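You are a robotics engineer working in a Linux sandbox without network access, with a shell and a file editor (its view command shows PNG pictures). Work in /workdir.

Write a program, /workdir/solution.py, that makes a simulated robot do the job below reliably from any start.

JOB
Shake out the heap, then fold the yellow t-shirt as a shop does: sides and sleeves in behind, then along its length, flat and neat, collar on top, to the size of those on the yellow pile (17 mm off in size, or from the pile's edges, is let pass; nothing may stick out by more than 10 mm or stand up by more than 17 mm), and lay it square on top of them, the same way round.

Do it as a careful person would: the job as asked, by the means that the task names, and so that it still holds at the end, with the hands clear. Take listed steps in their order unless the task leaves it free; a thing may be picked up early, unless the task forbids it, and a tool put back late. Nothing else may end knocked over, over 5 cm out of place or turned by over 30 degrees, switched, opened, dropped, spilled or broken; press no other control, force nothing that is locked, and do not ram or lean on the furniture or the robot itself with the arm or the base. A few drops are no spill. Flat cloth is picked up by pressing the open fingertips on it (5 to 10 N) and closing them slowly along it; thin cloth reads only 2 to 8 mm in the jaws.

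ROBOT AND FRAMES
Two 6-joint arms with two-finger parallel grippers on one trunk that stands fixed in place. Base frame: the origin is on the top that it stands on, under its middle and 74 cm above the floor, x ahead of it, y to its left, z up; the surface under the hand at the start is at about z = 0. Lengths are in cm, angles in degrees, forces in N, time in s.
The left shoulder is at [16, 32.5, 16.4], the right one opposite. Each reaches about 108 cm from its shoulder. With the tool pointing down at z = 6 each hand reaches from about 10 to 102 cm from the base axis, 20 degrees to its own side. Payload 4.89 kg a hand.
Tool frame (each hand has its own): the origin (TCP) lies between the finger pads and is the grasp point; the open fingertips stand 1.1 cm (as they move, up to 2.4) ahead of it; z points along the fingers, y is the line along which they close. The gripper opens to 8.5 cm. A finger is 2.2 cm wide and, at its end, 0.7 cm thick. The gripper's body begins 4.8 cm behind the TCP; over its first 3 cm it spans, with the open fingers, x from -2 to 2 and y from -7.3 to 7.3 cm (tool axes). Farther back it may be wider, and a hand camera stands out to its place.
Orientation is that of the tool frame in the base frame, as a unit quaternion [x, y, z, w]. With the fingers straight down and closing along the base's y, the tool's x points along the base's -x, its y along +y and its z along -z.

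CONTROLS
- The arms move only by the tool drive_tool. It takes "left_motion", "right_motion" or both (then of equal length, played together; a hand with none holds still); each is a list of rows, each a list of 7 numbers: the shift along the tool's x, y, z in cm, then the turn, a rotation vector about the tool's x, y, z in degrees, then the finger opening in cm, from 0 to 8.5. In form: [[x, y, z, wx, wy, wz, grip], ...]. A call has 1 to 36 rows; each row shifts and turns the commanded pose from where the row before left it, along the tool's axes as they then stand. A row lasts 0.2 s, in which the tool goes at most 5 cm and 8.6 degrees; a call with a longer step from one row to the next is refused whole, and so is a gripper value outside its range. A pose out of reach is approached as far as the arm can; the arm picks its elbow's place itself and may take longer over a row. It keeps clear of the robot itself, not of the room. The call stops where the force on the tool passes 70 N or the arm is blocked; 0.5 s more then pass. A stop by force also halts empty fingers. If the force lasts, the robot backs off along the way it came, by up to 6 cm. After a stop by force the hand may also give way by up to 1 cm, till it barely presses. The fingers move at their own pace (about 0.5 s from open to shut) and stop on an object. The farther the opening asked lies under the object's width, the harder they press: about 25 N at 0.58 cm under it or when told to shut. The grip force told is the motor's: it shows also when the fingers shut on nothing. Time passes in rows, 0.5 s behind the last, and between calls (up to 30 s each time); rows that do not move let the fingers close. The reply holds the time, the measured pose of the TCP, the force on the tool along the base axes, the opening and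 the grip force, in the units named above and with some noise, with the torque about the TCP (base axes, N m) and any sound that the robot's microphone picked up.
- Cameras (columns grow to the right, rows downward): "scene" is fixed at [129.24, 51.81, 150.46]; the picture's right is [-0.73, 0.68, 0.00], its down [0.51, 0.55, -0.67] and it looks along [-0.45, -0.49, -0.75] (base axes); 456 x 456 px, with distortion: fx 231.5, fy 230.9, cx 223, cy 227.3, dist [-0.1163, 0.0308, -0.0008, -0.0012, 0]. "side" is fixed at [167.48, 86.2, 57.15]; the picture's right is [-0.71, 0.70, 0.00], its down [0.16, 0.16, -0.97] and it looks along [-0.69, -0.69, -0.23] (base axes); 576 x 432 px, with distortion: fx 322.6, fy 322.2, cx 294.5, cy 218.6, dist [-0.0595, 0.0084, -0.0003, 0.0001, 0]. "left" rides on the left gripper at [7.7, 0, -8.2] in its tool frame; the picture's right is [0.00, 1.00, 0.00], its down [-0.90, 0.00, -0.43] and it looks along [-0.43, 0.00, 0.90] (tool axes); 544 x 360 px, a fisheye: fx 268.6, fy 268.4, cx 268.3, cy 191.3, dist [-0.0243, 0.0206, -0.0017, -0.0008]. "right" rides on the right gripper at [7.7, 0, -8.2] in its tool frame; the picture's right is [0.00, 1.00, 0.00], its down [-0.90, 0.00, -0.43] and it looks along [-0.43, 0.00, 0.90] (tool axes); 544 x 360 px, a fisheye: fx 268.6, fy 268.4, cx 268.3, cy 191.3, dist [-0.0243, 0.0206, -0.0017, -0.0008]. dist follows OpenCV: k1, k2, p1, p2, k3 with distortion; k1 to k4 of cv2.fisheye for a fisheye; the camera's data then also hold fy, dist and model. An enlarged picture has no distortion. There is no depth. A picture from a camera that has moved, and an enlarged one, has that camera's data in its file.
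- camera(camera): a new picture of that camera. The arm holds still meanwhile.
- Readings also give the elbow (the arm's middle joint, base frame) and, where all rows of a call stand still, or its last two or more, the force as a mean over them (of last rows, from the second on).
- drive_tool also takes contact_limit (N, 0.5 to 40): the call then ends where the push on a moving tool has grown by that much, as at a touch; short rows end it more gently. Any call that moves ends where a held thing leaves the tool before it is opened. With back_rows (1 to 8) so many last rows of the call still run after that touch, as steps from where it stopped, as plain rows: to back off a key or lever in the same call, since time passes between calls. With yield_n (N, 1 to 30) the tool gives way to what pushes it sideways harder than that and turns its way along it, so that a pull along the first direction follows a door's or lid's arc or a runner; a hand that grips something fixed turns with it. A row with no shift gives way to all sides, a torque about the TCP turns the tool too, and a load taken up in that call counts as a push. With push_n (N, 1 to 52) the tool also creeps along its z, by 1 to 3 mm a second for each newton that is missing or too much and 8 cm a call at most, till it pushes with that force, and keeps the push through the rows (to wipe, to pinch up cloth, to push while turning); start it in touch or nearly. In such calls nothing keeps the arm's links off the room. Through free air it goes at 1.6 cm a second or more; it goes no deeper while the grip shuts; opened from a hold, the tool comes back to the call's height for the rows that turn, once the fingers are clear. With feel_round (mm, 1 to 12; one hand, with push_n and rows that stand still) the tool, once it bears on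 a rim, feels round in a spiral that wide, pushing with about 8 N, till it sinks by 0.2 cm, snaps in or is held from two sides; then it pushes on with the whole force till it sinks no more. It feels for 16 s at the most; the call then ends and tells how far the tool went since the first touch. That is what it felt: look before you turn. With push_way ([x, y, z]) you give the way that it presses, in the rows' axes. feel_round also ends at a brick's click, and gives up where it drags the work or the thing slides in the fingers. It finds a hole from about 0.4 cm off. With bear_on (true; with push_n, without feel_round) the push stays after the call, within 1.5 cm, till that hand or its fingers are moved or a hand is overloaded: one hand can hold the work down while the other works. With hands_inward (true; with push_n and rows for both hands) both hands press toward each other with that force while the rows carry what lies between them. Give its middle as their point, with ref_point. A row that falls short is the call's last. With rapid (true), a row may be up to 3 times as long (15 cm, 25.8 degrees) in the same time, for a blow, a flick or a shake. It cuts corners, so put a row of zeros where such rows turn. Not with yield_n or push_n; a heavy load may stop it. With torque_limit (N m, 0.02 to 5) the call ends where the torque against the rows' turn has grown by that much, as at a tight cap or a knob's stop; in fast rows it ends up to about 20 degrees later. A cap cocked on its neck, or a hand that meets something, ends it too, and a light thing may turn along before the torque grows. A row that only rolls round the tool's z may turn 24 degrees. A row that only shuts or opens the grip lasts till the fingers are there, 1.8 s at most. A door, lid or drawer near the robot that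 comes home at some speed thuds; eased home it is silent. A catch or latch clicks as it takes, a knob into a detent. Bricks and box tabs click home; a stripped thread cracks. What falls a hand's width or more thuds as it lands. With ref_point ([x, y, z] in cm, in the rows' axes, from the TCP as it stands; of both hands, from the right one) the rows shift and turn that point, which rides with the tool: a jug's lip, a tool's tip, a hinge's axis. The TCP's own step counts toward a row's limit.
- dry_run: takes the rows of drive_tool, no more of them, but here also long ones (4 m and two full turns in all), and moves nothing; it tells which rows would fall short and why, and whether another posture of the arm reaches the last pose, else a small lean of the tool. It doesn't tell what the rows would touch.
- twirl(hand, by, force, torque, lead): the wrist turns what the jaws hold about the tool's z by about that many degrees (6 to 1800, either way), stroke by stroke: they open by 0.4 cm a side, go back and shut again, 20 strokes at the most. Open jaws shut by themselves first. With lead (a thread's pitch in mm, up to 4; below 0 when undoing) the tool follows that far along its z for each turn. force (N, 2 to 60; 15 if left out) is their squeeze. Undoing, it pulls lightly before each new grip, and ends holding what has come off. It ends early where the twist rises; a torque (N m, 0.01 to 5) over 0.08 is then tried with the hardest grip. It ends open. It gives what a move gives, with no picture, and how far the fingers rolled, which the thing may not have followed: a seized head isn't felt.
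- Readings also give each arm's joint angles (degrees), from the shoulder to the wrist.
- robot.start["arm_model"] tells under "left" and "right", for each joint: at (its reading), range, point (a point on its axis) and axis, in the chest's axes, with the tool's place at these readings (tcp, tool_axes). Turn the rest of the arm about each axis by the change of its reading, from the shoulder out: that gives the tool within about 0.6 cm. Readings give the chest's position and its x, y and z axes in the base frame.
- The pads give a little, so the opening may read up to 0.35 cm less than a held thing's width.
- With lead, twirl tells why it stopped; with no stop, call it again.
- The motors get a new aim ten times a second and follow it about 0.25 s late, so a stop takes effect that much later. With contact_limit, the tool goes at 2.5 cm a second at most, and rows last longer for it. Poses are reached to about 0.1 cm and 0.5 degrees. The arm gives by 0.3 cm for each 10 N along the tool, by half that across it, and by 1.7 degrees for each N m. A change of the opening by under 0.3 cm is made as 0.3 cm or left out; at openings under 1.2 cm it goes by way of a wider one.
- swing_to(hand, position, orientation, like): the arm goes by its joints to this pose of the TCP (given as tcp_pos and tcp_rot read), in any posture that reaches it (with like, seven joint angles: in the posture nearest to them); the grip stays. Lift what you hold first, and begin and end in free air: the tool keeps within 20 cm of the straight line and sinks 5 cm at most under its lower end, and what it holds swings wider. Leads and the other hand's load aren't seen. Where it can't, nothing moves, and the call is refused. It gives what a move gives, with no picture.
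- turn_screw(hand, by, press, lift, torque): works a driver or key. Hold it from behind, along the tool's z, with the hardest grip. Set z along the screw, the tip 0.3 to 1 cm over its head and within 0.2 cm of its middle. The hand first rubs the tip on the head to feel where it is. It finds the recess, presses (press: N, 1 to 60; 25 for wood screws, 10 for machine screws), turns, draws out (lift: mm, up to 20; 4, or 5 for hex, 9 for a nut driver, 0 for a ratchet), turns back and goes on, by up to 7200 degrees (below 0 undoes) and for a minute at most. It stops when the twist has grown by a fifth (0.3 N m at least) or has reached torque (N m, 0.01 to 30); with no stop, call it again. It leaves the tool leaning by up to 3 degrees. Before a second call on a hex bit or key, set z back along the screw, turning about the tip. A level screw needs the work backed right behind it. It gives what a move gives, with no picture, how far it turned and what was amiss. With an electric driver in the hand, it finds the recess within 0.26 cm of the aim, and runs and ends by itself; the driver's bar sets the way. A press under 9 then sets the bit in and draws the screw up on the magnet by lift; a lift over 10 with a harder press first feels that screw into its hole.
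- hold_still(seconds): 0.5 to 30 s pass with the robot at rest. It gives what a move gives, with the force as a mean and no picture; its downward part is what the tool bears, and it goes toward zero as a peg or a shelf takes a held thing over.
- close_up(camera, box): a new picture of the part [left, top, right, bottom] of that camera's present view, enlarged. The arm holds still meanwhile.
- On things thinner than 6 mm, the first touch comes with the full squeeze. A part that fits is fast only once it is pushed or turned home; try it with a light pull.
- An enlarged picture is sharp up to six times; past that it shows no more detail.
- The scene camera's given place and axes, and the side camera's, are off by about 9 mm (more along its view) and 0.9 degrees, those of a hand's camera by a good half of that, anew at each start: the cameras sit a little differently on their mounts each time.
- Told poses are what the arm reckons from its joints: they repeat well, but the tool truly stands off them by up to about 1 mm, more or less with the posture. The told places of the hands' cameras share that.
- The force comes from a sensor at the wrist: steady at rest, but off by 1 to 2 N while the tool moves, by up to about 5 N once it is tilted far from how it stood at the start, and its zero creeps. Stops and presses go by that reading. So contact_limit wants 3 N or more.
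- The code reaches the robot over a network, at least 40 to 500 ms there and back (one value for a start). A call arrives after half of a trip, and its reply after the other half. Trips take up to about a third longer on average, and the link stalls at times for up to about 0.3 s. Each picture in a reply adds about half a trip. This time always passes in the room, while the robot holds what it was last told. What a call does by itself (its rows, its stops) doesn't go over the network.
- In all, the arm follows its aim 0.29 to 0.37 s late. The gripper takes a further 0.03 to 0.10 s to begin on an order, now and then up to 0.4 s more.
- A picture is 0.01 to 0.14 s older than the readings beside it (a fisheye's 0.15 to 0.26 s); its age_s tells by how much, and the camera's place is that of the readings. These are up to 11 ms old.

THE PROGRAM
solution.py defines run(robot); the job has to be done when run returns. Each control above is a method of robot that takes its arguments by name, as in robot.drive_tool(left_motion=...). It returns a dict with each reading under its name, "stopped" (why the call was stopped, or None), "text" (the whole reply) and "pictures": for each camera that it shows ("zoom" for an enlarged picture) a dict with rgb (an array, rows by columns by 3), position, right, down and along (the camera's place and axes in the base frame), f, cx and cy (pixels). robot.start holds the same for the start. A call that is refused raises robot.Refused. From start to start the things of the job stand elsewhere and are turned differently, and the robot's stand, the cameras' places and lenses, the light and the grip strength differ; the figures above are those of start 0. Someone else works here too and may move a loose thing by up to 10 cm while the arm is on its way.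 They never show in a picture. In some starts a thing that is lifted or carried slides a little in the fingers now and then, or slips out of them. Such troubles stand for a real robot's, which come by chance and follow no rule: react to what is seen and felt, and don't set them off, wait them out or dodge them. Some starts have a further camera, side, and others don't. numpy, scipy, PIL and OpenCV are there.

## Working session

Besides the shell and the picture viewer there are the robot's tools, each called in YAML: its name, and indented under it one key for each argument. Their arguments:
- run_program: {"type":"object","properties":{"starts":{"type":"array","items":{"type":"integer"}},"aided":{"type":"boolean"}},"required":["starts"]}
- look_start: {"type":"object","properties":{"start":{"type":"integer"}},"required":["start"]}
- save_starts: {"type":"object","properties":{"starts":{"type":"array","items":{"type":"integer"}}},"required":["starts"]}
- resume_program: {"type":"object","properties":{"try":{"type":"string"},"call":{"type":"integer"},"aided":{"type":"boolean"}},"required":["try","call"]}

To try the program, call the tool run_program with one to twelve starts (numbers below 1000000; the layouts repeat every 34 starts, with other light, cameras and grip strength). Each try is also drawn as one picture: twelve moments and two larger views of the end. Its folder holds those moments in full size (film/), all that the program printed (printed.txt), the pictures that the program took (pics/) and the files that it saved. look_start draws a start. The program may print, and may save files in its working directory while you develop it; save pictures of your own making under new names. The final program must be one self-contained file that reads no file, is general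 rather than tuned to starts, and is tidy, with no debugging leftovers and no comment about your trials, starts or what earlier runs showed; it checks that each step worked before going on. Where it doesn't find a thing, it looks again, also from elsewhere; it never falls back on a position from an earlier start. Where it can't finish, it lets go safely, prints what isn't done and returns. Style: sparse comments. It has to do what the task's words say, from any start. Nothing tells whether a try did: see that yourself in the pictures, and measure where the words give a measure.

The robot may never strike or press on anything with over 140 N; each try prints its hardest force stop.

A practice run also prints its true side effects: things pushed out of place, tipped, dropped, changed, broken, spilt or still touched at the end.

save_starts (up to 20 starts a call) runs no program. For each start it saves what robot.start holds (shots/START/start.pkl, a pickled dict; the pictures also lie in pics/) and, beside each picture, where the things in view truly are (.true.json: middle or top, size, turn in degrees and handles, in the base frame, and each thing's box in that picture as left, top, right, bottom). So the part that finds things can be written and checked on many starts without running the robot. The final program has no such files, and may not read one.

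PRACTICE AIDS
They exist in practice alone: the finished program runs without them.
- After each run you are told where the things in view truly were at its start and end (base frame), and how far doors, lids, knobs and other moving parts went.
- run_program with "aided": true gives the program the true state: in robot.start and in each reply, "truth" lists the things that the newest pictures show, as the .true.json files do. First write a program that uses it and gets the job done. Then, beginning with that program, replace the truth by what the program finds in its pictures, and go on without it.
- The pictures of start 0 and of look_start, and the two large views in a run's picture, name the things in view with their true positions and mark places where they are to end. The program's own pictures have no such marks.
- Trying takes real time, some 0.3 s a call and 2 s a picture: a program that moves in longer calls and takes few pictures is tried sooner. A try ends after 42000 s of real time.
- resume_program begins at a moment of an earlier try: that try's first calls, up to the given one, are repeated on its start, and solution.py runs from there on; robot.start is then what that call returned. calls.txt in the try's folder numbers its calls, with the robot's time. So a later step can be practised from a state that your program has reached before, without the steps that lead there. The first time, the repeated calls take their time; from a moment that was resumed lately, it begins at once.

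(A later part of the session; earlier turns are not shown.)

```bash
cd /workdir; cat src/a_head.py src/g_paths.py
```

```text
"""Shakes out a heaped t-shirt, folds it as a shop does and lays it on the pile. Lengths are in cm."""
import itertools
import math

import cv2
import numpy as np
from scipy import ndimage
from scipy.optimize import least_squares
from scipy.spatial import cKDTree
from scipy.spatial.transform import Rotation

HANDS = ("left", "right")
UP = np.array([0.0, 0.0, 1.0])


def unit(v):
    v = np.asarray(v, float)
    return v / np.maximum(np.linalg.norm(v, axis=-1, keepdims=True), 1e-9)


def dist(a, b):
    return float(np.linalg.norm(np.asarray(a, float) - b))


def heading(deg):
    return np.array([math.cos(math.radians(deg)), math.sin(math.radians(deg))])


def bearing(v):
    return math.degrees(math.atan2(v[1], v[0]))


def wrap(deg):
    return (deg + 180.0) % 360.0 - 180.0


def perp(v):
    return np.array([-v[1], v[0]])


def at(xy, z):
    return np.array([xy[0], xy[1], z], float)


def tool(yaw, lean=(0.0, 0.0)):
    """Fingers down, the camera looking along yaw; lean (degrees along x, y) tips the wrist that way."""
    upright = Rotation.from_euler("z", yaw, degrees=True).as_matrix() @ np.diag([-1.0, 1.0, -1.0])
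    return Rotation.from_rotvec([-lean[1], lean[0], 0.0], degrees=True).as_matrix() @ upright


# ---------------------------------------------------------------- the shirt and the ways it is handled

LENGTH, HALF_WIDTH = 44.0, 15.7
HALF_OUTLINE = [(0, 5.4), (5, 14), (10, 24), (18.3, 19.8), (18, HALF_WIDTH), (LENGTH, HALF_WIDTH)]
OUTLINE = np.array(HALF_OUTLINE + [(u, -v) for u, v in HALF_OUTLINE[::-1]])
SHOULDER = np.array([(5, 14), (6.5, 16.5), (10, 17.5), (16, 17)])
SLEEVE_GRIP, HEM_GRIP = SIDE_GRIPS = np.array([(10.5, 22.5), (42.5, 14.5)])
SLEEVE_SPAN, HEM_SPAN, DRAWS = 43.0, 28.5, (0, 6, 11)
HANG, LAY_BACK, LAY_CURVE = 45.0, 47.0, [(41, 38), (29, 28), (7, 4.5), (0, 1.0)]


def hand_line(angle):
    """The bearing from the right hand to the left, counted so that turning between two of them never crosses the arms."""
    return 90 + wrap(angle - 90)


def pinch_path(points, z, angle, opening, tilt=(0.0, 0.0)):
    path = Path(tilt)
    path.add("above", [at(point, z + 6) for point in points], angle, opening)
    path.add("pinch", [at(point, z) for point in points], angle, weight=1.5)
    return path


def leave(path, way, opening, wipe):
    tips, angle = path.marks[-1][:, :3], path.marks[-1][1, 3]
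    roll = path.marks[-1][:, 4:6].mean(0)
    path.add("open", tips + 0.1 * UP, angle, opening, roll)
    path.add("wipe", tips + wipe, angle, opening, roll)
    path.add("rise", tips + wipe + at(way, 5), angle, opening, roll)


class Lay:
    """Where hanging cloth is laid out: the hands end at `end`, going along `angle`, the left one on that side."""

    def __init__(self, end, angle, side, cost, hand=None):
        self.end, self.way, self.cost, self.hand = end, heading(angle), cost, hand
        self.side = side  # dev
        self.line = hand_line(angle + 90 * side)
        self.top = end - LAY_BACK * self.way

    def finish(self, path, gap):
        path.hold("stretch", self.top, HANG, self.line, gap)
        path.hold("shake", self.top, HANG - 10, self.line, gap)
        path.hold("shake", self.top, HANG, self.line, gap)
        for back, z in LAY_CURVE:
            path.hold("lay", self.end - back * self.way, z, self.line, gap)
        path.weights[-1] = 1.0
        leave(path, self.way, 1.4, at(3.5 * self.way, -0.2))
        return path

    def path_from(self, points, z, opening, gap):
        line = hand_line(bearing(points[0] - points[1])) if gap else self.line
        path = pinch_path(points, z, line, opening)
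        path.add("lift", [at(point, 6 + 3 * z) for point in points], line)
        path.carry("lift", self.top, HANG, self.line, np.clip(gap - 2, 0, max(dist(*points) - 2, 20)))
        return self.finish(path, gap)


def flap_path(points, feet, line, opening, level, slack, draw=0.0):
    """Takes the cloth at the points over the crease on which the feet lie, after drawing all of it that far out."""
    inward, radius = unit(feet[0] - points[0]), np.linalg.norm(feet - points, axis=1) - opening / 2
    path, feet = pinch_path(points, 0.0, line, opening), feet - draw * inward
    for share in (0.3, 1.0) if draw else ():
        path.add("fold", [at(point - share * draw * inward, 1.2) for point in points], line)
    for turn in (30, 60, 90, 120, 150, 180):
        across, up = heading(turn)
        heights = 0.5 + 0.9 * radius * up + (level - 0.5) * turn / 180
        path.add("fold", np.c_[feet - np.outer(radius * across, inward), heights], line, roll=inward * turn / 5)
    path.weights[-1] = 1.0
    leave(path, inward, slack, at((3 * slack - 1) * inward, 0.0))
    return path


def side_fold_path(frame, grips, crease, level, order):
    """Takes the sleeve and the hem corner (u, v) over the crease; with order 1 the left hand has the hem."""
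    grips, line = grips[::-order], hand_line(frame.angle + 90 - 90 * order)
    feet = np.c_[grips[:, 0], [crease, crease]]
    return flap_path(frame.xy(grips), frame.xy(feet), line, 2.5, np.array([level, 1.5])[::-order], 1.4)


def drag_path(points, line, shift):
    """Draws the cloth along the table by these points."""
    path = pinch_path(points, 0.0, line, 2.5)
    for share, z in ((0.3, 1.5), (1.0, 1.0)):
        path.add("drag", [at(point + share * shift, z) for point in points], line)
    path.weights[-1] = 1.0
    leave(path, unit(shift), 1.4, at(3.5 * unit(shift), -0.2))
    return path


def grips_of(box, u, side):
    """Two spots across a folded shirt, the left hand's on that side, and the line between the hands."""
    across = side * (box.width / 2 - 1.7)
    return box.xy([(u, across), (u, -across)]), hand_line(box.angle + 90 * side)


def hem_fold_path(strip, crease, side, draw):
    points, line = grips_of(strip, strip.length - 1.1, side)
    return flap_path(points, grips_of(strip, crease, side)[0], line, 2.8, 2.2, 1.6, draw)


def fold_pinch_path(packet, points, line):
    return pinch_path(points, 0.4, line, 5.0, 8 * packet.axes[0])


def leave_fold(path, way):
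    tips, line = path.marks[-1][:, :3], path.marks[-1][1, 3]
    path.weights[-1] = 1.0
    for stage, rise in (("open", 0.9), ("rise", 6.2)):
        path.add(stage, tips + at(2.8 * way, rise), line, 6.4, 20 * way)
    return path


def pile_keys(path, pile, side, packet, run_up):
    """Draws the hanging shirt's lower end over the pile's collar end, lays it down and opens the far fingers."""
    line, gap, hang = hand_line(pile.angle - 90 * side), packet.width - 3.7, pile.length - 4.2
    end, way = (pile.length + packet.length) / 2 - 3.4, pile.axes[0]
    keys = [(-run_up / 2.4, hang - 3, 0), (4.5, hang - 7, 10), (11, 7.5, 15), (end - 3, 4, 20), (end, 1.8, 20)]
    (path.carry if path.marks else path.hold)("lift", pile.xy((-run_up, 0)), pile.top + hang + 2, line, gap)
    for along, height, roll in keys:
        path.hold("lay", pile.xy((along, 0)), pile.top + height, line, gap, roll=roll * way)
    return leave_fold(path, way)


def place_path(packet, pile, side, run_up):
    """Lifts the folded shirt by its fold and takes it to the pile."""
    points, line = grips_of(packet, packet.length - 2.0, side)
    path, hang = fold_pinch_path(packet, points, line), pile.length - 4.0
    for along, height in ((0.06, 0.14), (0.27, 0.47), (0.46, 0.8), (0.58, 1.1)):
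        path.hold("lift", packet.xy((packet.length - 4 - along * hang, 0)), 1 + height * hang, line, packet.width - 3.7)
    return pile_keys(path, pile, side, packet, run_up)


def towed(packet, far, turn):
    """Where the folded shirt trails when the middle of its fold is drawn that far, along a way turned that much."""
    angle = packet.angle + turn * (1 - math.exp(-far / 17))
    fold = packet.xy((packet.length, 0)) + far * heading(packet.angle + turn)
    return Box(fold - packet.length / 2 * heading(angle), angle, packet.length, packet.width)


def tow_path(packet, far, turn):
    path = fold_pinch_path(packet, packet.xy([(packet.length - 2.0, 0)] * 2), packet.angle + 90)
    for share in (0.1, 0.3, 0.6, 1.0):
        box = towed(packet, share * far, turn)
        path.hold("drag", box.xy((box.length - 3.4, 0)), 1.8, box.angle + 90, 0, roll=20 * box.axes[0])
    return leave_fold(path, box.axes[0])
```

```bash
cd /workdir; cat src/k_job.py
```

```text
# ---------------------------------------------------------------- the job

STEPS = ["finding the shirt and the pile", "shaking the shirt out", "folding it", "laying it neatly on the pile"]
ATTEMPTS = 6
EDGE_LOSS = 0.5  # an outline comes out this much smaller than the cloth


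class Job:
    def __init__(self, robot):
        self.rig = Rig(robot)
        self.eyes, self.hands = Eyes(self.rig), Hands(self.rig)
        self.done, self.layout = 0, None

    def find(self):
        """Surveys the table, and tells the pile from the heap."""
        for rise in (0, 5, -4):
            TAG[0] = "survey"  # dev
            try:
                views = self.eyes.survey(rise)
                table = MAP.fill(find_table(views))
                self.eyes.table = MAP.depth(table)
                yellow, others = find_things(views, table)
                yellow.sort(key=lambda mask: -mask.sum())
                centres = [MAP.points()[mask][:, :2].mean(0) for mask in yellow]
                log("yellow", [(c.round(1).tolist(), m.sum() / 4) for c, m in zip(centres, yellow)], "others", [(MAP.points()[m][:, :2].mean(0).round().tolist(), m.sum() / 4) for m in others])  # dev
                for k, centre in enumerate(centres if len(centres) > 1 else []):
                    pile = as_pile(self.look_at_pile(centre, 5.0), centre, self.eyes.table)
                    if pile:
                        self.scene = Scene(self.rig, table, others, pile)
                        self.place, self.radius = centres[k == 0], 22.0
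                        return
            except Trouble as trouble:
                print("Looking again:", trouble)
        raise Trouble("the heap and the yellow pile were not both found")

    def look_at_pile(self, centre, z):
        TAG[0] = "pile" if z == 5 else "final"  # dev
        return self.eyes.look(centre, z, 19.0, 38.0, 28.0)

    def follow_pile(self, shunned=False):
        """Measures the pile anew, which may have been moved."""
        old = self.scene.pile
        centre = old.centre
        for _ in range(3):
            views = self.look_at_pile(centre, 5.0)
            pile = as_pile(views, centre, self.eyes.table, shunned)
            if pile and abs(wrap(pile.angle - old.angle)) < 60 and max(abs(pile.length - old.length), abs(pile.width - old.width)) < 1.2:
                self.scene.set_pile(pile)
                if dist(pile.centre, old.centre) > 2:
                    self.layout = Layout(self.layout.planner)
                return
            centre = pile_shape(views, centre, old.top - 1.4, self.eyes.table, shunned).centre
        if dist(centre, old.centre) > 1.5:
            raise Trouble("the pile is no longer as it was")

    def see_shirt(self):
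        """The shirt's outline, looked for farther around where it isn't wholly in view."""
        TAG[0] = "shirt"  # dev
        pile, shape = self.scene.pile, None
        for wider in (0, 8, 20):
            radius = self.radius + wider
            views = self.eyes.look(self.place, 0.5, radius, min(60.0, 15 + 1.25 * radius), enlarged=wider < 20)
            for view in views:
                view.cover(np.array([at(corner, z) for corner in pile.corners(1.2) for z in (0.0, pile.top)]))
            try:
                shape = Shape(views, self.place, 0.5, self.eyes.table, np.any([~self.scene.table, *self.scene.others], axis=0))
            except Trouble:
                continue
            self.place = shape.centre
            log("shape", shape.centre.round(1), "area", round(shape.area), "cut", round(shape.cut, 3), "red", shape.reds)  # dev
            if shape.cut < 0.02 or wider:
                return shape
        if shape is None:
            raise Trouble("the shirt is not to be seen")
        return shape

    def expect(self, lay, behind):
        self.place, self.radius = lay.end - behind * lay.way, 31.0

    def spread(self):
        """Hangs the shirt by its tips, then by its hem, till it lies flat and face down; gives its outline and frame."""
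        shunned, hem_lays, smooth = [], 0, False
        for _ in range(9):
            budget()  # dev
            shape, plan, ready = self.see_shirt(), NO_PLAN, False
            frame, miss = shape.hem(reach=10)
            log("hem", frame.origin.round(1), round(frame.angle, 1), "miss", round(miss, 2), "red side", shape.red_side(frame))  # dev
            if miss < 0.85:
                frame = shape.hem(reach=20, angles=[frame.angle])[0] if miss < 0.6 else frame
                face = -1 if shape.red_side(frame) * self.scene.pile.red_side > 0 else 1
                ready = miss < 0.6 and shape.lies_flat(frame) and self.layout.folding_cost(frame, 400) < 400
                if not (ready and smooth) and hem_lays < shape.hem_lays_worth(frame):
                    plan = self.by_the_hem(shape, frame, face)
            by_hem = plan is not NO_PLAN
            if ready and not by_hem:
                return shape, frame
            if not by_hem:
                plan = self.by_the_tips(shape, shunned)
            hem_lays, smooth, by_tips = hem_lays + 1 if by_hem else 0, False, plan.used.all() and not by_hem
            log("plan", "hem" if by_hem else "tips" if by_tips else "line", round(plan.cost, 1), plan.twists, "lay", plan.outcome.end.round(), round(bearing(plan.outcome.way)), plan.outcome.side, "pinch", plan["pinch"].round(1).tolist())  # dev
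            if self.hands.pinch(plan):
                self.expect(plan.outcome, 13 if by_tips else 20)
                plan.outcome.cost += 2 if by_hem else 8  # a lay that is needed again is then made elsewhere
                self.hands.lay_out(plan, by_hem)
                smooth, self.layout.missed = by_hem and face > 0, []
                shunned = fingertips(plan["lay"][-1])[:, :2] if by_tips else []
            else:
                self.layout.missed.append(fingertips(plan["pinch"][0])[:, :2])
                shunned = self.layout.missed[-1] if by_tips and not len(shunned) else []
        raise Trouble("the shirt does not come to lie flat")

    def by_the_hem(self, shape, frame, face):
        corners = [shape.hem_corner(frame, side, HALF_WIDTH - 1.5, 1.1) for side in (1, -1)]
        return self.layout.spreading([(corners[::side], self.layout.folding[side * face]) for side in (1, -1)], 2.7, HEM_SPAN, FLIPS)

    def by_the_tips(self, shape, shunned):
        """Plans to hang the shirt by two tips that lie far apart and are not the shunned pair, or else by one tip."""
        def merit(pair):
            tips = np.array([tip for tip, _ in pair])
            aside = np.abs((tips - shunned[0]) @ perp(unit(shunned[1] - shunned[0]))).max() if len(shunned) else 0.0
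            return dist(*tips) + 4 * (pair[0][1] + pair[1][1]) + 0.6 * aside

        corners = shape.corners()
        for (a, _), (b, _) in sorted(itertools.combinations(corners, 2), key=merit, reverse=True)[:12]:
            if not all(any(dist(tip, spot) < 6 for spot in shunned) for tip in (a, b)):
                tips = [shape.inside(tip, 1.3) for tip in (a, b)]
                plan = self.layout.spreading([(tips[::order], self.layout.opening) for order in (1, -1)], 3.0, SLEEVE_SPAN, TWISTS)
                if plan is not NO_PLAN:
                    return plan
        return self.layout.trailing([shape.inside(tip, 1.3) for tip, _ in corners], 0.0)

    def draw_sleeves_out(self, shape, frame):
        """Draws the shirt to one side and back: the sleeve that trails unrolls its cuff."""
        miss = 0.0
        log("sleeves", [round(shape.sleeve_area(frame, side)) for side in (1, -1)])  # dev
        for across in self.layout.tug_ways(frame):
            plan = self.layout.tug(frame, shape.side_grips(frame, np.sign(across)), across)
            if plan is NO_PLAN:
                break
            if not (self.hands.pinch(plan) or self.hands.pinch(plan)):
                raise Trouble("a side of the shirt cannot be pinched up")
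            self.hands.move(plan["drag"], step=2.5)
            self.hands.release(plan)
            frame = Frame(frame.xy((0, across + 1.2 * np.sign(across))), frame.angle)
            self.place, self.radius = frame.xy((LENGTH / 2, 0)), 29.0
            shape = self.see_shirt()
            fitted, miss = shape.hem(reach=20, angles=[frame.angle])
            log("sleeves", [round(shape.sleeve_area(fitted, side)) for side in (1, -1)], fitted.origin.round(1), round(fitted.angle, 1), round(miss, 2), "expected", frame.origin.round(1))  # dev
            frame = fitted if miss < 0.7 else frame
        if miss >= 0.7:
            raise Trouble("the shirt no longer lies flat")
        return shape, frame

    def fold_sides(self, shape, frame):
        """Folds one side in, then the other; gives the strip's rectangle."""
        half, halves = self.scene.pile.width / 2, [HALF_WIDTH, HALF_WIDTH]
        for k, side in enumerate((1, -1)):
            for attempt in range(4):
                u, v = frame.uv(shape.rim).T
                out = side * v - half
                needed = [out[u < 22].max(initial=0) > 2.2, out[u > 30].max(initial=0) > 2.2]
                log("side", side, "frame", frame.origin.round(1), round(frame.angle, 1), "edge", shape.edge(frame, side, 2, 40)[::2].round(1), needed)  # dev
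                if not any(needed):
                    break
                if attempt == 3:
                    raise Trouble("a side of the shirt stays out")
                self.place, self.radius = frame.xy((LENGTH / 2, 0)), 28.0
                self.fold_side(shape, frame, side, half - 0.15, 1.5 + 0.6 * k, needed)
                shape = self.see_shirt()
                fits = [shape.hem([*halves[:k], reach, *halves[k + 1:]], angles=[frame.angle]) for reach in (half, HALF_WIDTH)]
                frame, miss = min(fits, key=lambda fit: fit[1])
                log("refit", [round(fit[1], 2) for fit in fits])  # dev
                if miss > 1.0:
                    raise Trouble("the shirt has lost its shape")
            halves[k] = half
            frame = shape.squared(frame, [1, -1][:k + 1], half)
        strip = shape.box(frame.angle)
        log("strip", strip.origin.round(1), np.round([strip.angle, strip.length, strip.width, shape.jut(strip)], 1), (shape.edge(frame, 1, 4, 42) + shape.edge(frame, -1, 4, 42))[::2].round(1))  # dev
        if abs(strip.width + EDGE_LOSS - 2 * half) > 1.4 or abs(strip.length - LENGTH) > 3:
            raise Trouble("the sides are not folded to size")
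        return strip

    def fold_side(self, shape, frame, side, crease, level, needed):
        """Folds in the sleeve, the hem's corner or both, as needed; a hand that isn't needed goes along higher up."""
        grips = np.where(np.array(needed)[:, None], shape.side_grips(frame, side), SIDE_GRIPS * [1, side])
        plan = self.layout.side_fold(frame, grips, side * crease, level)
        if plan is NO_PLAN:
            raise Trouble("a side of the shirt is out of reach")
        plan.used = np.where(frame.uv(plan["pinch"][0, :, :2])[:, 0] > 25, needed[1], needed[0])
        plan.states[:, ~plan.used, 2] += 6
        log("fold", grips.round(1).tolist(), round(plan.cost, 1), plan["pinch"].round(1).tolist(), plan["fold"][-1].round(1).tolist())  # dev
        if self.hands.pinch(plan):
            self.hands.move(plan["fold"], step=3.5)
            self.hands.release(plan)

    def see_folded(self, box, leeway=7.0):
        """The folded shirt's rectangle, which keeps its direction unless it seems turned by more than the leeway."""
        self.place, self.radius = box.centre, box.length / 2 + 9
        shape = self.see_shirt()
        turned = shape.box(box.angle)
        box = turned if turned.length > 27 or abs(turned.angle - box.angle) > leeway else shape.box(box.angle, exact=True)
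        log("box", box.origin.round(1), np.round([box.angle, box.length, box.width, shape.jut(box), turned.angle], 1))  # dev
        return box

    @staticmethod
    def within_reach(plan_for, box):
        """A plan for the folded shirt, with the hands farther in from its sides if need be."""
        plans = (plan_for(box.narrowed(by)) for by in (0.0, 1.0, -0.8, 2.5, 4.0))
        return next((plan for plan in plans if plan is not NO_PLAN), NO_PLAN)

    def fold_hem(self, box):
        """Folds the strip's hem up to its collar; gives the folded shirt's rectangle."""
        pile = self.scene.pile
        for _ in range(3):
            plan = self.within_reach(self.layout.hem_fold, box)
            if plan is NO_PLAN:
                raise Trouble("the hem is out of reach")
            log("hem fold", round(plan.cost, 1), plan["pinch"].round(1).tolist(), plan["fold"][-1].round(1).tolist())  # dev
            if self.hands.pinch(plan):
                self.hands.move(plan["fold"], step=4)
                self.hands.release(plan)
                box = plan.outcome
                snap(self.rig, at(box.centre, 2), 17, "hemfold")  # dev
            box = self.see_folded(box)
            if box.length < LENGTH - 3:
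                break
        if max(abs(box.length + EDGE_LOSS - pile.length), abs(box.width + EDGE_LOSS - pile.width)) > 1.5:
            raise Trouble("the shirt is not folded to size")
        return box

    def tow(self, box):
        plan = self.layout.towing(box)
        if plan is NO_PLAN:
            raise Trouble("the folded shirt is out of reach")
        log("tow", round(plan.cost, 1), plan.outcome.origin.round(1), round(plan.outcome.angle, 1), plan["pinch"].round(1).tolist(), plan["drag"][-1].round(1).tolist())  # dev
        if not self.hands.pinch(plan, -box.axes[0], 0.45):
            return self.see_folded(box)
        self.hands.move(plan["drag"], step=2.0)
        self.hands.withdraw(plan)
        return self.see_folded(plan.outcome, 0.0)

    def stack(self, box):
        """Lifts the folded shirt and lays it on the pile."""
        self.follow_pile(MAP.fill(box.corners(1.5)))
        bites = [0.15, 0.45, 0.55]
        for _ in range(6):
            plan = self.within_reach(self.layout.placing, box)
            if plan is NO_PLAN:
                box = self.tow(box)
                continue
            log("stack", box.origin.round(1), np.round([box.angle, box.length, box.width], 1), round(plan.cost, 1), plan["pinch"].round(1).tolist(), plan["lay"][-1].round(1).tolist())  # dev
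            if self.hands.pinch(plan, -box.axes[0], bites.pop() if bites else 0.15):
                return self.hands.lay_on_pile(plan, self.scene.pile.axes[0])
            box = self.see_folded(box)
        raise Trouble("the folded shirt cannot be picked up")

    def see_top(self):
        pile = self.scene.pile
        return Top(self.look_at_pile(pile.centre, pile.top + 2), pile, self.eyes.table)

    def set_down(self):
        """Lays out on the open table what hangs from a hand, and lets go."""
        hanging, plan = self.hands.holding() & (self.rig.state[:, 2] > 9), NO_PLAN
        if hanging.any() and self.layout:
            plan = self.layout.setting_down(hanging.argmax(), self.rig.state[hanging.argmax(), :2])
        if plan is NO_PLAN:
            return self.hands.let_go()
        log("set down", hanging, self.rig.state.round(1).tolist(), plan.outcome.end.round(), round(bearing(plan.outcome.way)))  # dev
        self.expect(plan.outcome, 20)
        self.hands.approach(plan)
        self.hands.lay_down(plan)

    def clear_pile(self):
        """Takes the shirt off the pile if it lies there."""
        for _ in range(4):
            budget()  # dev
            top = self.see_top()
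            log("clear pile", top.covered)  # dev
            if top.covered < 0.3:
                return
            plan = self.layout.trailing(top.grips(), top.pile.top + 0.5)
            log("off the pile", round(plan.cost, 1), plan["pinch"].round(1).tolist(), plan.outcome.end.round())  # dev
            if self.hands.pinch(plan):
                self.expect(plan.outcome, 20)
                self.hands.lay_out(plan)
        raise Trouble("the shirt cannot be taken off the pile")

    def attempt(self):
        self.done = 1
        shape, frame = self.draw_sleeves_out(*self.spread())
        self.done = 2
        box = self.fold_hem(self.fold_sides(shape, frame))
        self.done = 3
        self.stack(box)
        top = self.see_top()
        snap(self.rig, at(self.scene.pile.centre, 7), 17, "end")  # dev
        keep("pilebox", vars(self.scene.pile))  # dev
        if not top.neat():
            raise Trouble("the shirt does not lie neatly on the pile")

    def do(self):
        self.find()
        self.layout = Layout(Planner(self.rig, self.scene))
        for tried in range(ATTEMPTS):
            try:
                if tried:
                    self.radius = 31.0
                    self.set_down()
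                    self.clear_pile()
                return self.attempt()
            except Trouble as trouble:
                log("AGAIN", trouble)  # dev
                if tried == ATTEMPTS - 1:
                    raise
                print("Beginning again:", trouble)


def run(robot):
    setup(robot)  # dev
    job = Job(robot)
    try:
        job.do()
    except Budget:  # dev
        log("BUDGET")  # dev
    except (Trouble, robot.Refused) as trouble:
        log("TROUBLE", trouble)  # dev
        print(f"Stopped: {trouble}. Not done: {', '.join(STEPS[job.done:])}.")
        try:
            job.set_down()
        except Trouble:
            job.hands.let_go()
```

```bash
cd /workdir; cat src/h_places.py src/j_hands.py
```

```text
# ---------------------------------------------------------------- choosing where to work

def edge_spots(outline):
    return np.concatenate([np.linspace(a, b, 5)[1:] for a, b in zip(outline, np.roll(outline, -1, axis=0))])


def mirrored(half):
    return np.concatenate([half, np.array(half[::-1]) * [1, -1]])


def by_cost(things):
    return sorted(things, key=lambda thing: thing.cost)


class Layout:
    """Ranks the places on the table for laying the shirt out and for folding it."""

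    def __init__(self, planner):
        self.planner, self.scene, self.arms = planner, planner.scene, planner.rig.arms
        self.grid, self.missed = Grid((15, 0), 92, 4.0), []
        self.ease = {z: [self._ease(arm, z) for arm in self.arms] for z in (0.0, HANG)}
        spots = MAP.points()[::5, ::5, :2][self.scene.free[::5, ::5] > 10]
        self.angles = np.tile(np.arange(0, 360, 15), len(spots))
        self.centres = np.repeat(spots, 24, axis=0)
        ways = np.stack([np.cos(np.radians(self.angles)), np.sin(np.radians(self.angles))], -1)
        self.axes = np.stack([ways, ways[:, ::-1] * [-1, 1]], 1)
        self.pile_ways = {side: self._pile_way(side) for side in (1, -1)}
        self.pile_sides = {side: way[0] for side, way in self.pile_ways.items()}
        self.folding = self._folding_zone()
        self.opening = self._opening_places(1) + self._opening_places(-1)
        self.lines = self._line_places(0) + self._line_places(1)
        brief = lambda lays: [(l.end.round().tolist(), round(bearing(l.way)), l.side, round(float(l.cost), 1)) for l in by_cost(lays)[:10]]  # dev
        log("layout", self.behind, self.bound, self.pile_ways, "\n  folding", {k: brief(v) for k, v in self.folding.items()}, "\n  opening", brief(self.opening), "\n  lines", brief(self.lines))  # dev

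    def _ease(self, arm, z):
        tips = self.grid.points(z)[:, :, None]
        leans = np.array([size * heading(way) for size in (25, 50) for way in range(0, 360, 45)] + [(0, 0)])
        states = np.zeros((*tips.shape[:2], len(leans), 7))
        states[..., 3] = np.degrees(np.arctan2(tips[..., 1] - arm.base[1], tips[..., 0] - arm.base[0]))
        states[..., 4:6] = leans
        rots = rotations(states)
        room = arm.solve(tips - REACH * rots[..., 2], rots)[2]
        return np.minimum((strain(room) + (leans ** 2).sum(1) / 700).min(-1), 100)

    def _ring(self, left, right):
        return np.stack([self.arms[0].base[:2] + 0 * left, left, right, self.arms[1].base[:2] + 0 * right], -2)

    def _crossing(self, left, right):
        ring = self._ring(left, right)
        return 0.08 * np.maximum(0, 15 - segment_gaps(ring[..., None, :2, :], ring[..., None, 2:, :])[..., 0, 0]) ** 2

    def effort(self, left, right, z=0.0):
        """A quick guess at the cost of having the hands at these places."""
        return sum(self.grid.sample(ease, tip) for ease, tip in zip(self.ease[z], (left, right))) + self._crossing(left, right)

    def is_behind(self, left, right):
        """Whether the arms and the cloth between these places pass behind the mast."""
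        ring = self._ring(left, right)
        return wrap(np.diff(np.degrees(np.arctan2(ring[..., 1], ring[..., 0] - MAST_X)))).sum(-1) > 0

    def _xy(self, u, v):
        """That spot of the shirt for every candidate place."""
        return self.centres + np.array([u - LENGTH / 2, v]) @ self.axes

    def _holding(self, left, right, z=0.0):
        """The effort of a hold from which the cloth can be carried within the chosen zone."""
        spots = self._xy(*left), self._xy(*right)
        return self.effort(*spots, z) + 300 * (self.is_behind(*spots) != self.behind)

    def _pair(self, u, v):
        return self.effort(self._xy(u, v), self._xy(u, -v))

    def _crowding(self, outline):
        ring = np.array([self._xy(*uv) for uv in edge_spots(outline)])
        margin, apart = (np.min([MAP.sample(room, spots) for spots in ring], axis=0) for room in (self.scene.free, self.scene.apart))
        return 0.25 * (np.maximum(0, 5 - margin) ** 2 + np.maximum(0, 6 - apart) ** 2) + 10 * np.maximum(0, -margin) + 1e3 * (margin < -5)

    def _sweep(self, u, gap):
        """The cost of the mast being in the way of cloth that is laid out toward u."""
        beyond = np.abs(np.einsum("kij,kj->ki", self.axes, self._xy(u - LAY_BACK / 2, 0))) - [LAY_BACK / 2, gap / 2]
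        return 3 * np.maximum(0, 2.5 - beyond.max(-1)) ** 2

    def _laying(self, u, side, gap):
        return sum(self._holding((along, side * gap / 2), (along, -side * gap / 2), z) for along, z in ((u - LAY_BACK, HANG), (u, 0.0)))

    def _best(self, costs, count):
        """The cheapest candidates that differ from one another."""
        costs, chosen, apart = costs.copy(), [], 7.0 if count < 20 else 3.0
        while len(chosen) < count and costs.min() < self.bound:
            k = costs.argmin()
            chosen.append(k)
            costs[(np.linalg.norm(self.centres - self.centres[k], axis=1) < apart) & (np.abs(wrap(self.angles - self.angles[k])) < 3 * apart)] = np.inf
        return chosen

    def _pile_way(self, side):
        """The cost of laying the shirt on the pile, with the run-up and the narrowing of the hold that it takes."""
        pile, best = self.scene.pile, (np.inf, 6.0, 0.0)
        for extra, run_up, narrower in ((0, 6.0, 0.0), (4, 3.0, 0.0), (12, 3.0, 2.0), (20, 3.0, 4.0)):
            if extra < best[0]:
                packet = Box(pile.centre, pile.angle, pile.length - 0.5, pile.width - narrower)
                best = min(best, (extra + self.planner.fit(pile_keys(Path(), pile, side, packet, run_up)).cost, run_up, narrower))
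        return best

    def _folding_zone(self):
        """Folding places before the mast; on a cramped table, the cheaper ones of a longer search before and behind it."""
        found = []
        for self.behind, self.bound, self.tries in ((False, 120.0, 8), (False, 300.0, 45), (True, 300.0, 45)):
            places = {side: self._folding_places(side) for side in (1, -1)}
            found += [(lay.cost, self.behind, places) for lay in places[1] + places[-1]]
            if found and self.bound < 300:
                break
        if not found:
            raise Trouble("there is no room to fold the shirt")
        _, self.behind, places = min(found, key=lambda entry: entry[0])
        return places

    def _folding_places(self, side):
        """Lays, with the left hand on that side, after which the shirt can be folded and taken to the pile."""
        pile, crowding = self.scene.pile, self._crowding(OUTLINE - [[2, 0]] * (OUTLINE[:, :1] < 5))
        costs = crowding + self._laying(HEM_GRIP[0], side, HEM_SPAN) + self._sweep(HEM_GRIP[0], HEM_SPAN)
        for flap in (1, -1):
            spots = [[self._xy(u, flap * across) for u, across in (grip, (grip[0], pile.width - grip[1]))] for grip in SIDE_GRIPS]
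            costs += np.minimum(*(sum(self.effort(*pair) for pair in zip(*spots[::order])) for order in (1, -1)))
        costs += np.min([self._pair(LENGTH - 1, 7.7 * s) + self._pair(3 + draw, 7.7 * s) + 5 * draw for s in (1, -1) for draw in DRAWS], axis=0)
        if not self.behind:
            costs += np.minimum(*(self._pair(pile.length - 2, 7.7 * s) + cost - min(self.pile_sides.values()) for s, cost in self.pile_sides.items()))
        lays = []
        for k in self._best(costs, self.tries):
            frame = Frame(self._xy(0, 0)[k], self.angles[k])
            lay = Lay(frame.xy((HEM_GRIP[0] - 1.3, 0)), frame.angle, side, crowding[k])
            bound = min([self.bound] + [other.cost + 10 for other in lays])
            lay.cost += self.planner.fit(lay.finish(Path(), HEM_SPAN), bound=bound).cost
            if lay.cost < bound:
                lay.cost += self._hem_pinch(frame, side, 25.0)
                lay.cost += self.folding_cost(frame, bound - lay.cost)
            if lay.cost < bound:
                lays.append(lay)
        return lays

    def _hem_pinch(self, frame, side, most):
        points = frame.xy(HEM_GRIP * [[1, side], [1, -side]])
        plan = self.planner.fit(pinch_path(points, 0.0, hand_line(frame.angle + 90 * side), 2.7), bound=most)
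        return min(most, plan.cost + 3 * self._crossing(*points))

    def _opening_places(self, side):
        """Lays by the tips, after which the hem can be taken to a folding place whichever face is up."""
        crowding = self._crowding(mirrored([(LENGTH - 32, 17), (LENGTH - 8, 17), (LENGTH, SLEEVE_SPAN / 2 + 2)]))
        least = min(lay.cost for lay in self.folding[1] + self.folding[-1])
        folding = {s: min([lay.cost - least for lay in lays], default=100.0) for s, lays in self.folding.items()}

        def onward(pinch):
            return sum(np.minimum(*(pinch[s] + folding[s * face] for s in (1, -1))) for face in (1, -1)) / 2

        costs = crowding + onward({s: 1.5 * self._holding((LENGTH - 28, -s * 14), (LENGTH - 28, s * 14)) for s in (1, -1)})
        lays = []
        for k in self._best(costs + self._laying(LENGTH, side, SLEEVE_SPAN) + self._sweep(LENGTH, SLEEVE_SPAN), self.tries):
            lay = Lay(self._xy(LENGTH, 0)[k], self.angles[k], side, crowding[k])
            lay.cost += self.planner.fit(lay.finish(Path(), SLEEVE_SPAN), bound=self.bound).cost
            if lay.cost < np.inf:
                frames = [Frame(lay.end + ahead * lay.way, self.angles[k] + 180) for ahead in (10, 15)]
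                lay.cost += onward({s: sum(self._hem_pinch(frame, s, 100.0) for frame in frames) / 2 for s in (1, -1)})
                lays.append(lay)
        return lays

    def _line_places(self, i):
        """Lays by that hand alone, after which both hands can take the two ends."""
        costs = self._crowding(mirrored([(LENGTH - 46, 8), (LENGTH, 8)]))
        costs += np.minimum(*(self._holding(*[(LENGTH - 40, 0), (LENGTH, 0)][::order]) for order in (1, -1)))
        reach = sum(self.grid.sample(self.ease[z][i], self._xy(u, 0)) for u, z in ((LENGTH - LAY_BACK, HANG), (LENGTH, 0.0)))
        lays = []
        for k in self._best(costs + reach + self._sweep(LENGTH, 14), 8):
            lay = Lay(self._xy(LENGTH, 0)[k], self.angles[k], 1, costs[k], i)
            lay.cost += self.planner.alone(lay.finish(Path(), 0), i).cost
            lays += [lay] if lay.cost < np.inf else []
        return lays

    def folding_cost(self, frame, bound):
        pile, least, cost = self.scene.pile, min(self.pile_sides.values()), 0.0
        for flap in (1, -1):
            cost += self.side_fold(frame, SIDE_GRIPS * [1, flap], flap * pile.width / 2, 1.5, bound - cost).cost
        fold = self.hem_fold(Box(frame.xy((LENGTH / 2, 0)), frame.angle, LENGTH, pile.width), bound - cost)
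        cost += fold.cost - least
        return cost + (self.towing if self.behind else self.placing)(fold.outcome, bound - cost).cost if cost < bound else np.inf

    def _cheapest(self, paths, bound):
        best = NO_PLAN
        for path in sorted(paths, key=lambda path: self.effort(*path.marks[1][:, :2])):
            if bound > 0:
                best = by_cost([best, self.planner.fit(path, bound=min(bound, best.cost))])[0]
        return best

    def _trespass(self, *outlines):
        """How far these outlines go beyond the free part of the table, and how far into what stands on it."""
        spots = np.concatenate([edge_spots(outline) for outline in outlines])
        return np.array([-MAP.sample(room, spots).min() for room in (self.scene.free, self.scene.apart)])

    def tug(self, frame, grips, across, bound=250.0):
        """Draws the flat shirt that far across by a sleeve and a hem corner."""
        lines = {order: hand_line(frame.angle + 90 - 90 * order) for order in (1, -1)}
        return self._cheapest([drag_path(frame.xy(grips[::-order]), line, across * frame.axes[1]) for order, line in lines.items()], bound)

    def tug_ways(self, frame):
        """How far across the shirt can be drawn, there and back; nothing if there is no room for that."""
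        costs = {(): 200.0}
        for across in (7, -7, 4.5, -4.5):
            aside, grips = Frame(frame.xy((0, across)), frame.angle), SIDE_GRIPS * [1, np.sign(across)]
            if (self._trespass(aside.xy(OUTLINE)) < [7, 1]).all():
                there, back = self.tug(frame, grips, across, 100.0), self.tug(aside, grips * [1, -1], -across, 100.0)
                costs[across, -across] = there.cost + back.cost - 10 * abs(across)
        log("tugs", costs)  # dev
        return min(costs, key=costs.get)

    def side_fold(self, frame, grips, crease, level, bound=250.0):
        return self._cheapest([side_fold_path(frame, grips, crease, level, order) for order in (1, -1)], bound)

    def hem_fold(self, strip, bound=250.0):
        """Folds the hem up to the collar, drawing the strip along first if the hands have no room there."""
        best, crease = NO_PLAN, max(self.scene.pile.length + 0.4, strip.length / 2)
        for draw in DRAWS:
            plan = self._cheapest([hem_fold_path(strip, crease, side, draw) for side in (1, -1)], min(bound, best.cost) - 5 * draw)
            if plan is not NO_PLAN:
                best, plan.cost = plan, plan.cost + 5 * draw
                best.outcome = Box(strip.xy((draw + crease / 2, 0)), strip.angle, crease - 1, strip.width)
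        return best

    def placing(self, packet, bound=250.0):
        sides = [side for side, cost in self.pile_sides.items() if cost < bound] or [1, -1]
        ways = [(side, *self.pile_ways[side][1:]) for side in sides]
        return self._cheapest([place_path(packet.narrowed(by), self.scene.pile, side, run_up) for side, run_up, by in ways], bound)

    def towing(self, packet, bound=250.0):
        """One hand draws the folded shirt to where both can take it to the pile."""
        ways, best = [], NO_PLAN
        for far, turn in itertools.product(range(6, 70, 6), range(-48, 49, 3)):
            goal, passed = towed(packet, far, turn), [towed(packet, gone, turn).corners() for gone in np.linspace(0, far, 7)[1:]]
            grips = {side: grips_of(goal, goal.length - 2, side)[0] for side in (1, -1)}
            guess = min(self.effort(*grips[s]) + 300 * self.is_behind(*grips[s]) + cost for s, cost in self.pile_sides.items())
            overhang, overlap = self._trespass(*passed)
            if guess < bound and overhang < 0.5 and overlap < 0:
                extra = far / 20 + abs(turn) / 10 + 2 * max(0, overlap + 3.5) ** 2
                ways.append((guess + extra, extra, far, turn, goal))
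        for guess, extra, far, turn, goal in sorted(ways, key=lambda way: way[0])[:20]:
            if guess + 3 < best.cost:
                plan = by_cost(self.planner.alone(tow_path(packet, far, turn), i, bound=60) for i in (0, 1))[0]
                cost = plan.cost + extra + (self.placing(goal, min(bound, best.cost)).cost if plan is not NO_PLAN else 0)
                if cost < min(bound, best.cost):
                    best, plan.cost, plan.outcome = plan, cost, goal
        return best

    def spreading(self, options, opening, gap, twists):
        """The cheapest of the options (the two hands' grips, lays), as a plan whose outcome is its lay."""
        best, tries = NO_PLAN, []
        for points, lays in options:
            line = hand_line(bearing(points[0] - points[1]))
            if lays and self.is_behind(*points) == self.behind and sum(dist(points, pair) < 4 for pair in self.missed) < 2:
                pinches = self.planner.plans(pinch_path(points, 0.0, line, opening), twists, 100.0)[:3]
                tries += [(pinches[0].cost + lay.cost + abs(lay.line - line) / 90, points, lay, pinches) for lay in lays if pinches]
        for least, points, lay, pinches in sorted(tries, key=lambda entry: entry[0])[:8]:
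            if least < best.cost:
                pairs = [pinch.twists for pinch in pinches] if len(twists) > 4 else twists
                plan = self.planner.fit(lay.path_from(points, 0.0, opening, gap), pairs, min(self.bound + 30, best.cost - lay.cost))
                if plan.cost + lay.cost < best.cost:
                    best, plan.cost, plan.outcome = plan, plan.cost + lay.cost, lay
        return best

    def trailing(self, points, z):
        """One hand pinches the first of these spots that it can, and lays the cloth out in a line."""
        for point, lay in itertools.product(points, by_cost(self.lines)[:6]):
            plan = self.planner.alone(lay.path_from(np.array([point, point]), z, 3.0, 0), lay.hand, 30)
            if plan is not NO_PLAN:
                plan.outcome = lay
                return plan
        raise Trouble("the shirt is out of reach")

    def setting_down(self, i, place):
        """That hand lays what it holds at that place out in a line."""
        lays = [lay for lay in self.lines if lay.hand == i]
        for lay in sorted(lays, key=lambda lay: lay.cost + dist(lay.top, place) / 3):
            plan = self.planner.alone(lay.finish(Path(), 0), i)
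            if plan is not NO_PLAN:
                plan.outcome = lay
                return plan
        return NO_PLAN


# ---------------------------------------------------------------- carrying out plans

PRESS, STIFFNESS = 7.3, 33.0


class Hands:
    """Pinches cloth and takes it through a plan's stages."""

    def __init__(self, rig):
        self.rig, self.used = rig, np.array([True, True])

    def holding(self, least=0.1):
        return np.array([least < self.rig.width(i) < 2.2 and self.rig.state[i, 6] == 0 for i in (0, 1)])

    def press(self, goal):
        """Presses the fingertips down; tells whether they met nothing well above the goal."""
        rig, level = self.rig, goal[:, 2].copy()
        zero = np.array([rig.force(i)[2] for i in (0, 1)])
        for _ in range(8):
            rig.follow([goal], contact_limit=12)
            push = np.array([rig.force(i)[2] for i in (0, 1)]) - zero
            say(rig, "press %s" % push.round(1))  # dev
            if ((push > 4) & (rig.state[:, 2] > level + 3)).any():
                return False
            off = self.used & (np.abs(push - PRESS) > 3.3)
            if not off.any():
                break
            heights = np.where(push < 1.5, np.minimum(goal[:, 2], rig.state[:, 2] - 0.3), rig.state[:, 2] + (push - PRESS) / STIFFNESS)
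            goal = rig.state.copy()
            goal[off, 2] = np.maximum(heights, level - 0.8)[off]
        return True

    def approach(self, plan):
        self.used = plan.used
        self.rig.travel(*plan.states[0])
        plan.states[..., 3] += 360 * np.round((self.rig.state[:, 3] - plan.states[0, :, 3]) / 360)

    def pinch(self, plan, inward=None, least=0.14):
        """Presses the open fingertips on the cloth and closes them along it; tells whether the hands hold it."""
        try:
            self.approach(plan)
        except Trouble as trouble:
            print("Not pinched:", trouble)
            return False
        rig, opening, goal = self.rig, plan["above"][..., 6].min(), plan["pinch"][0]
        goal[:, 6] = opening
        goal[:, 2] += 0.4 * np.sin(np.radians(np.hypot(goal[:, 4], goal[:, 5]))) - 0.08
        if self.press(goal):
            rows = self.closing(opening) if inward is None else self.gathering(opening, inward)
            rows[-2::-2, :, :4] += [(*0.11 * heading(yaw), 0, 1.0) for yaw in rig.state[:, 3]]
            rig.play(rows)
            say(rig, "pinched")  # dev
            if self.holding(least)[self.used].all():
                return True
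        self.let_go()
        return False

    def closing(self, opening):
        rows = np.repeat(self.rig.state[None], 4, axis=0)
        rows[..., 6] = opening * np.array([0.72, 0.45, 0.2, 0])[:, None]
        return rows

    def gathering(self, opening, inward):
        """Rows in which the inner finger stays put on the cloth while the outer one pushes its edge up."""
        gaps, across = np.linspace(opening, 0.8, 7), rotations(self.rig.state)[..., 1]
        rows = np.repeat(self.rig.state[None], len(gaps), axis=0)
        rows[..., :3] += (opening - np.r_[gaps[1:], 0.8])[:, None, None] / 2 * across * np.sign(across[:, :2] @ inward)[:, None]
        rows[..., 6] = np.r_[gaps[:-1], 0][:, None]
        return rows

    def check_hold(self):
        if not self.holding()[self.used].all():
            raise Trouble("the shirt slipped out of a hand")

    def move(self, keys, step=4.6, firm=False):
        """Follows the keys; where the cloth slips out of a hand, it goes on unless the hold has to be firm."""
        rig = self.rig
        way = rows = densify(np.concatenate([rig.state[None], keys]), step)
        for _ in range(4):
            stopped = rig.play(rows)
            say(rig, "moved")  # dev
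            if firm:
                self.check_hold()
            if stopped and "left the tool" not in stopped:
                break
            if np.abs(way[-1] - rig.state)[:, :3].max() < 1.5:
                return
            reached = np.abs(way - rig.state)[..., :3].sum((1, 2)).argmin()
            rows = densify(np.concatenate([rig.state[None], way[min(reached + 1, len(way) - 1):]]))
        raise Trouble("the arms were stopped on their way")

    def amend(self, plan, stage, change):
        """Changes the plan from that stage on by as much of the change as the arms have room for."""
        later = plan.states[np.flatnonzero(plan.stages == stage)[0]:]
        later += max([share for share in (0.25, 0.5, 0.75, 1) if self.rig.room(later + share * change).min() > 2.5], default=0) * change

    def stretch(self, plan, most):
        """Moves the hands apart till the cloth is taut, and fits the rest of the plan to that."""
        rig, planned = self.rig, plan["stretch"][-1]
        left, right = fingertips(planned)
        apart = np.array([[1], [-1]]) * np.r_[unit(left - right), 0, 0, 0, 0] / 2
        widest = max([extra for extra in np.linspace(0, most, 7) if rig.room(planned + extra * apart) > 2.8], default=0)
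        rig.follow([planned + widest * apart], contact_limit=4)
        say(rig, "stretched")  # dev
        self.check_hold()
        log("gap", round(dist(*fingertips(rig.state)) - 0.9, 1))  # dev
        self.amend(plan, "shake", (dist(*fingertips(rig.state)) - 0.9 - dist(left, right)) * apart)

    def shake(self, plan):
        down, up = plan["shake"]
        self.move([up], firm=True)
        self.rig.follow([down, down, up, up, down, down, up], step=14, turn=24, rapid=True)
        say(self.rig, "shaken")  # dev
        self.check_hold()

    def lay_out(self, plan, by_hem=False):
        """Lifts the pinched cloth and lays it out; two hands draw it taut first, and shake it unless they hold its hem."""
        self.move(plan["lift"], firm=True)
        if self.used.all():
            self.stretch(plan, 3.8 if by_hem else 9.0)
            if not by_hem:
                self.shake(plan)
        self.lay_down(plan)

    def lay_down(self, plan):
        self.move(np.concatenate([plan["shake"][-1:], plan["lay"]]), step=3, firm=True)
        self.release(plan)

    def lay_on_pile(self, plan, way):
        """Lays the folded shirt down once it hangs still; a thicker bite has taken up more of its length."""
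        bite = np.clip((self.rig.width(0) + self.rig.width(1)) / 2 - 0.78, -0.1, 0.25)
        self.amend(plan, "lay", np.r_[-5 * bite * way, np.zeros(5)])
        self.move(plan["lift"], step=3.2, firm=True)
        self.rig.settle(1.5)
        self.check_hold()
        self.move(plan["lay"], step=3.2)
        self.withdraw(plan)

    def release(self, plan):
        """Parts the fingers a little and wipes them off the cloth."""
        opened = plan["open"][-1]
        self.rig.follow([opened, opened, plan["wipe"][-1], plan["rise"][-1]], step=1.2 * np.array([1, 1, 1, 3.8]))
        say(self.rig, "released")  # dev

    def withdraw(self, plan):
        """Draws the lower finger out from under the fold while the upper one lifts off it."""
        rig, opened = self.rig, plan["open"][-1]
        opened[:, 2] = rig.state[:, 2] + 2.8 * np.abs(rotations(opened)[:, 2, 1])
        rows = np.linspace(rig.state, opened, 9)[1:]
        rows[..., 6] = np.linspace(0.8, opened[:, 6], 8)
        rig.play(np.concatenate([rows, densify(np.array([opened, opened, plan["rise"][-1]]), 2.0)]))
        say(rig, "released")  # dev

    def let_go(self):
        """Opens the fingers, low down if they hold cloth, and lifts them clear."""
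        rig = self.rig
        if self.holding().any():
            rig.follow([[changed(state, z=min(state[2], 10)) for state in rig.state]], contact_limit=8)
        opened = np.array([changed(state, (0, 0, 0.3), grip=max(state[6], 4.0)) for state in rig.state])
        rig.follow([opened, [changed(state, z=max(state[2], 14)) for state in opened]], step=[0.11, 4.6])
```

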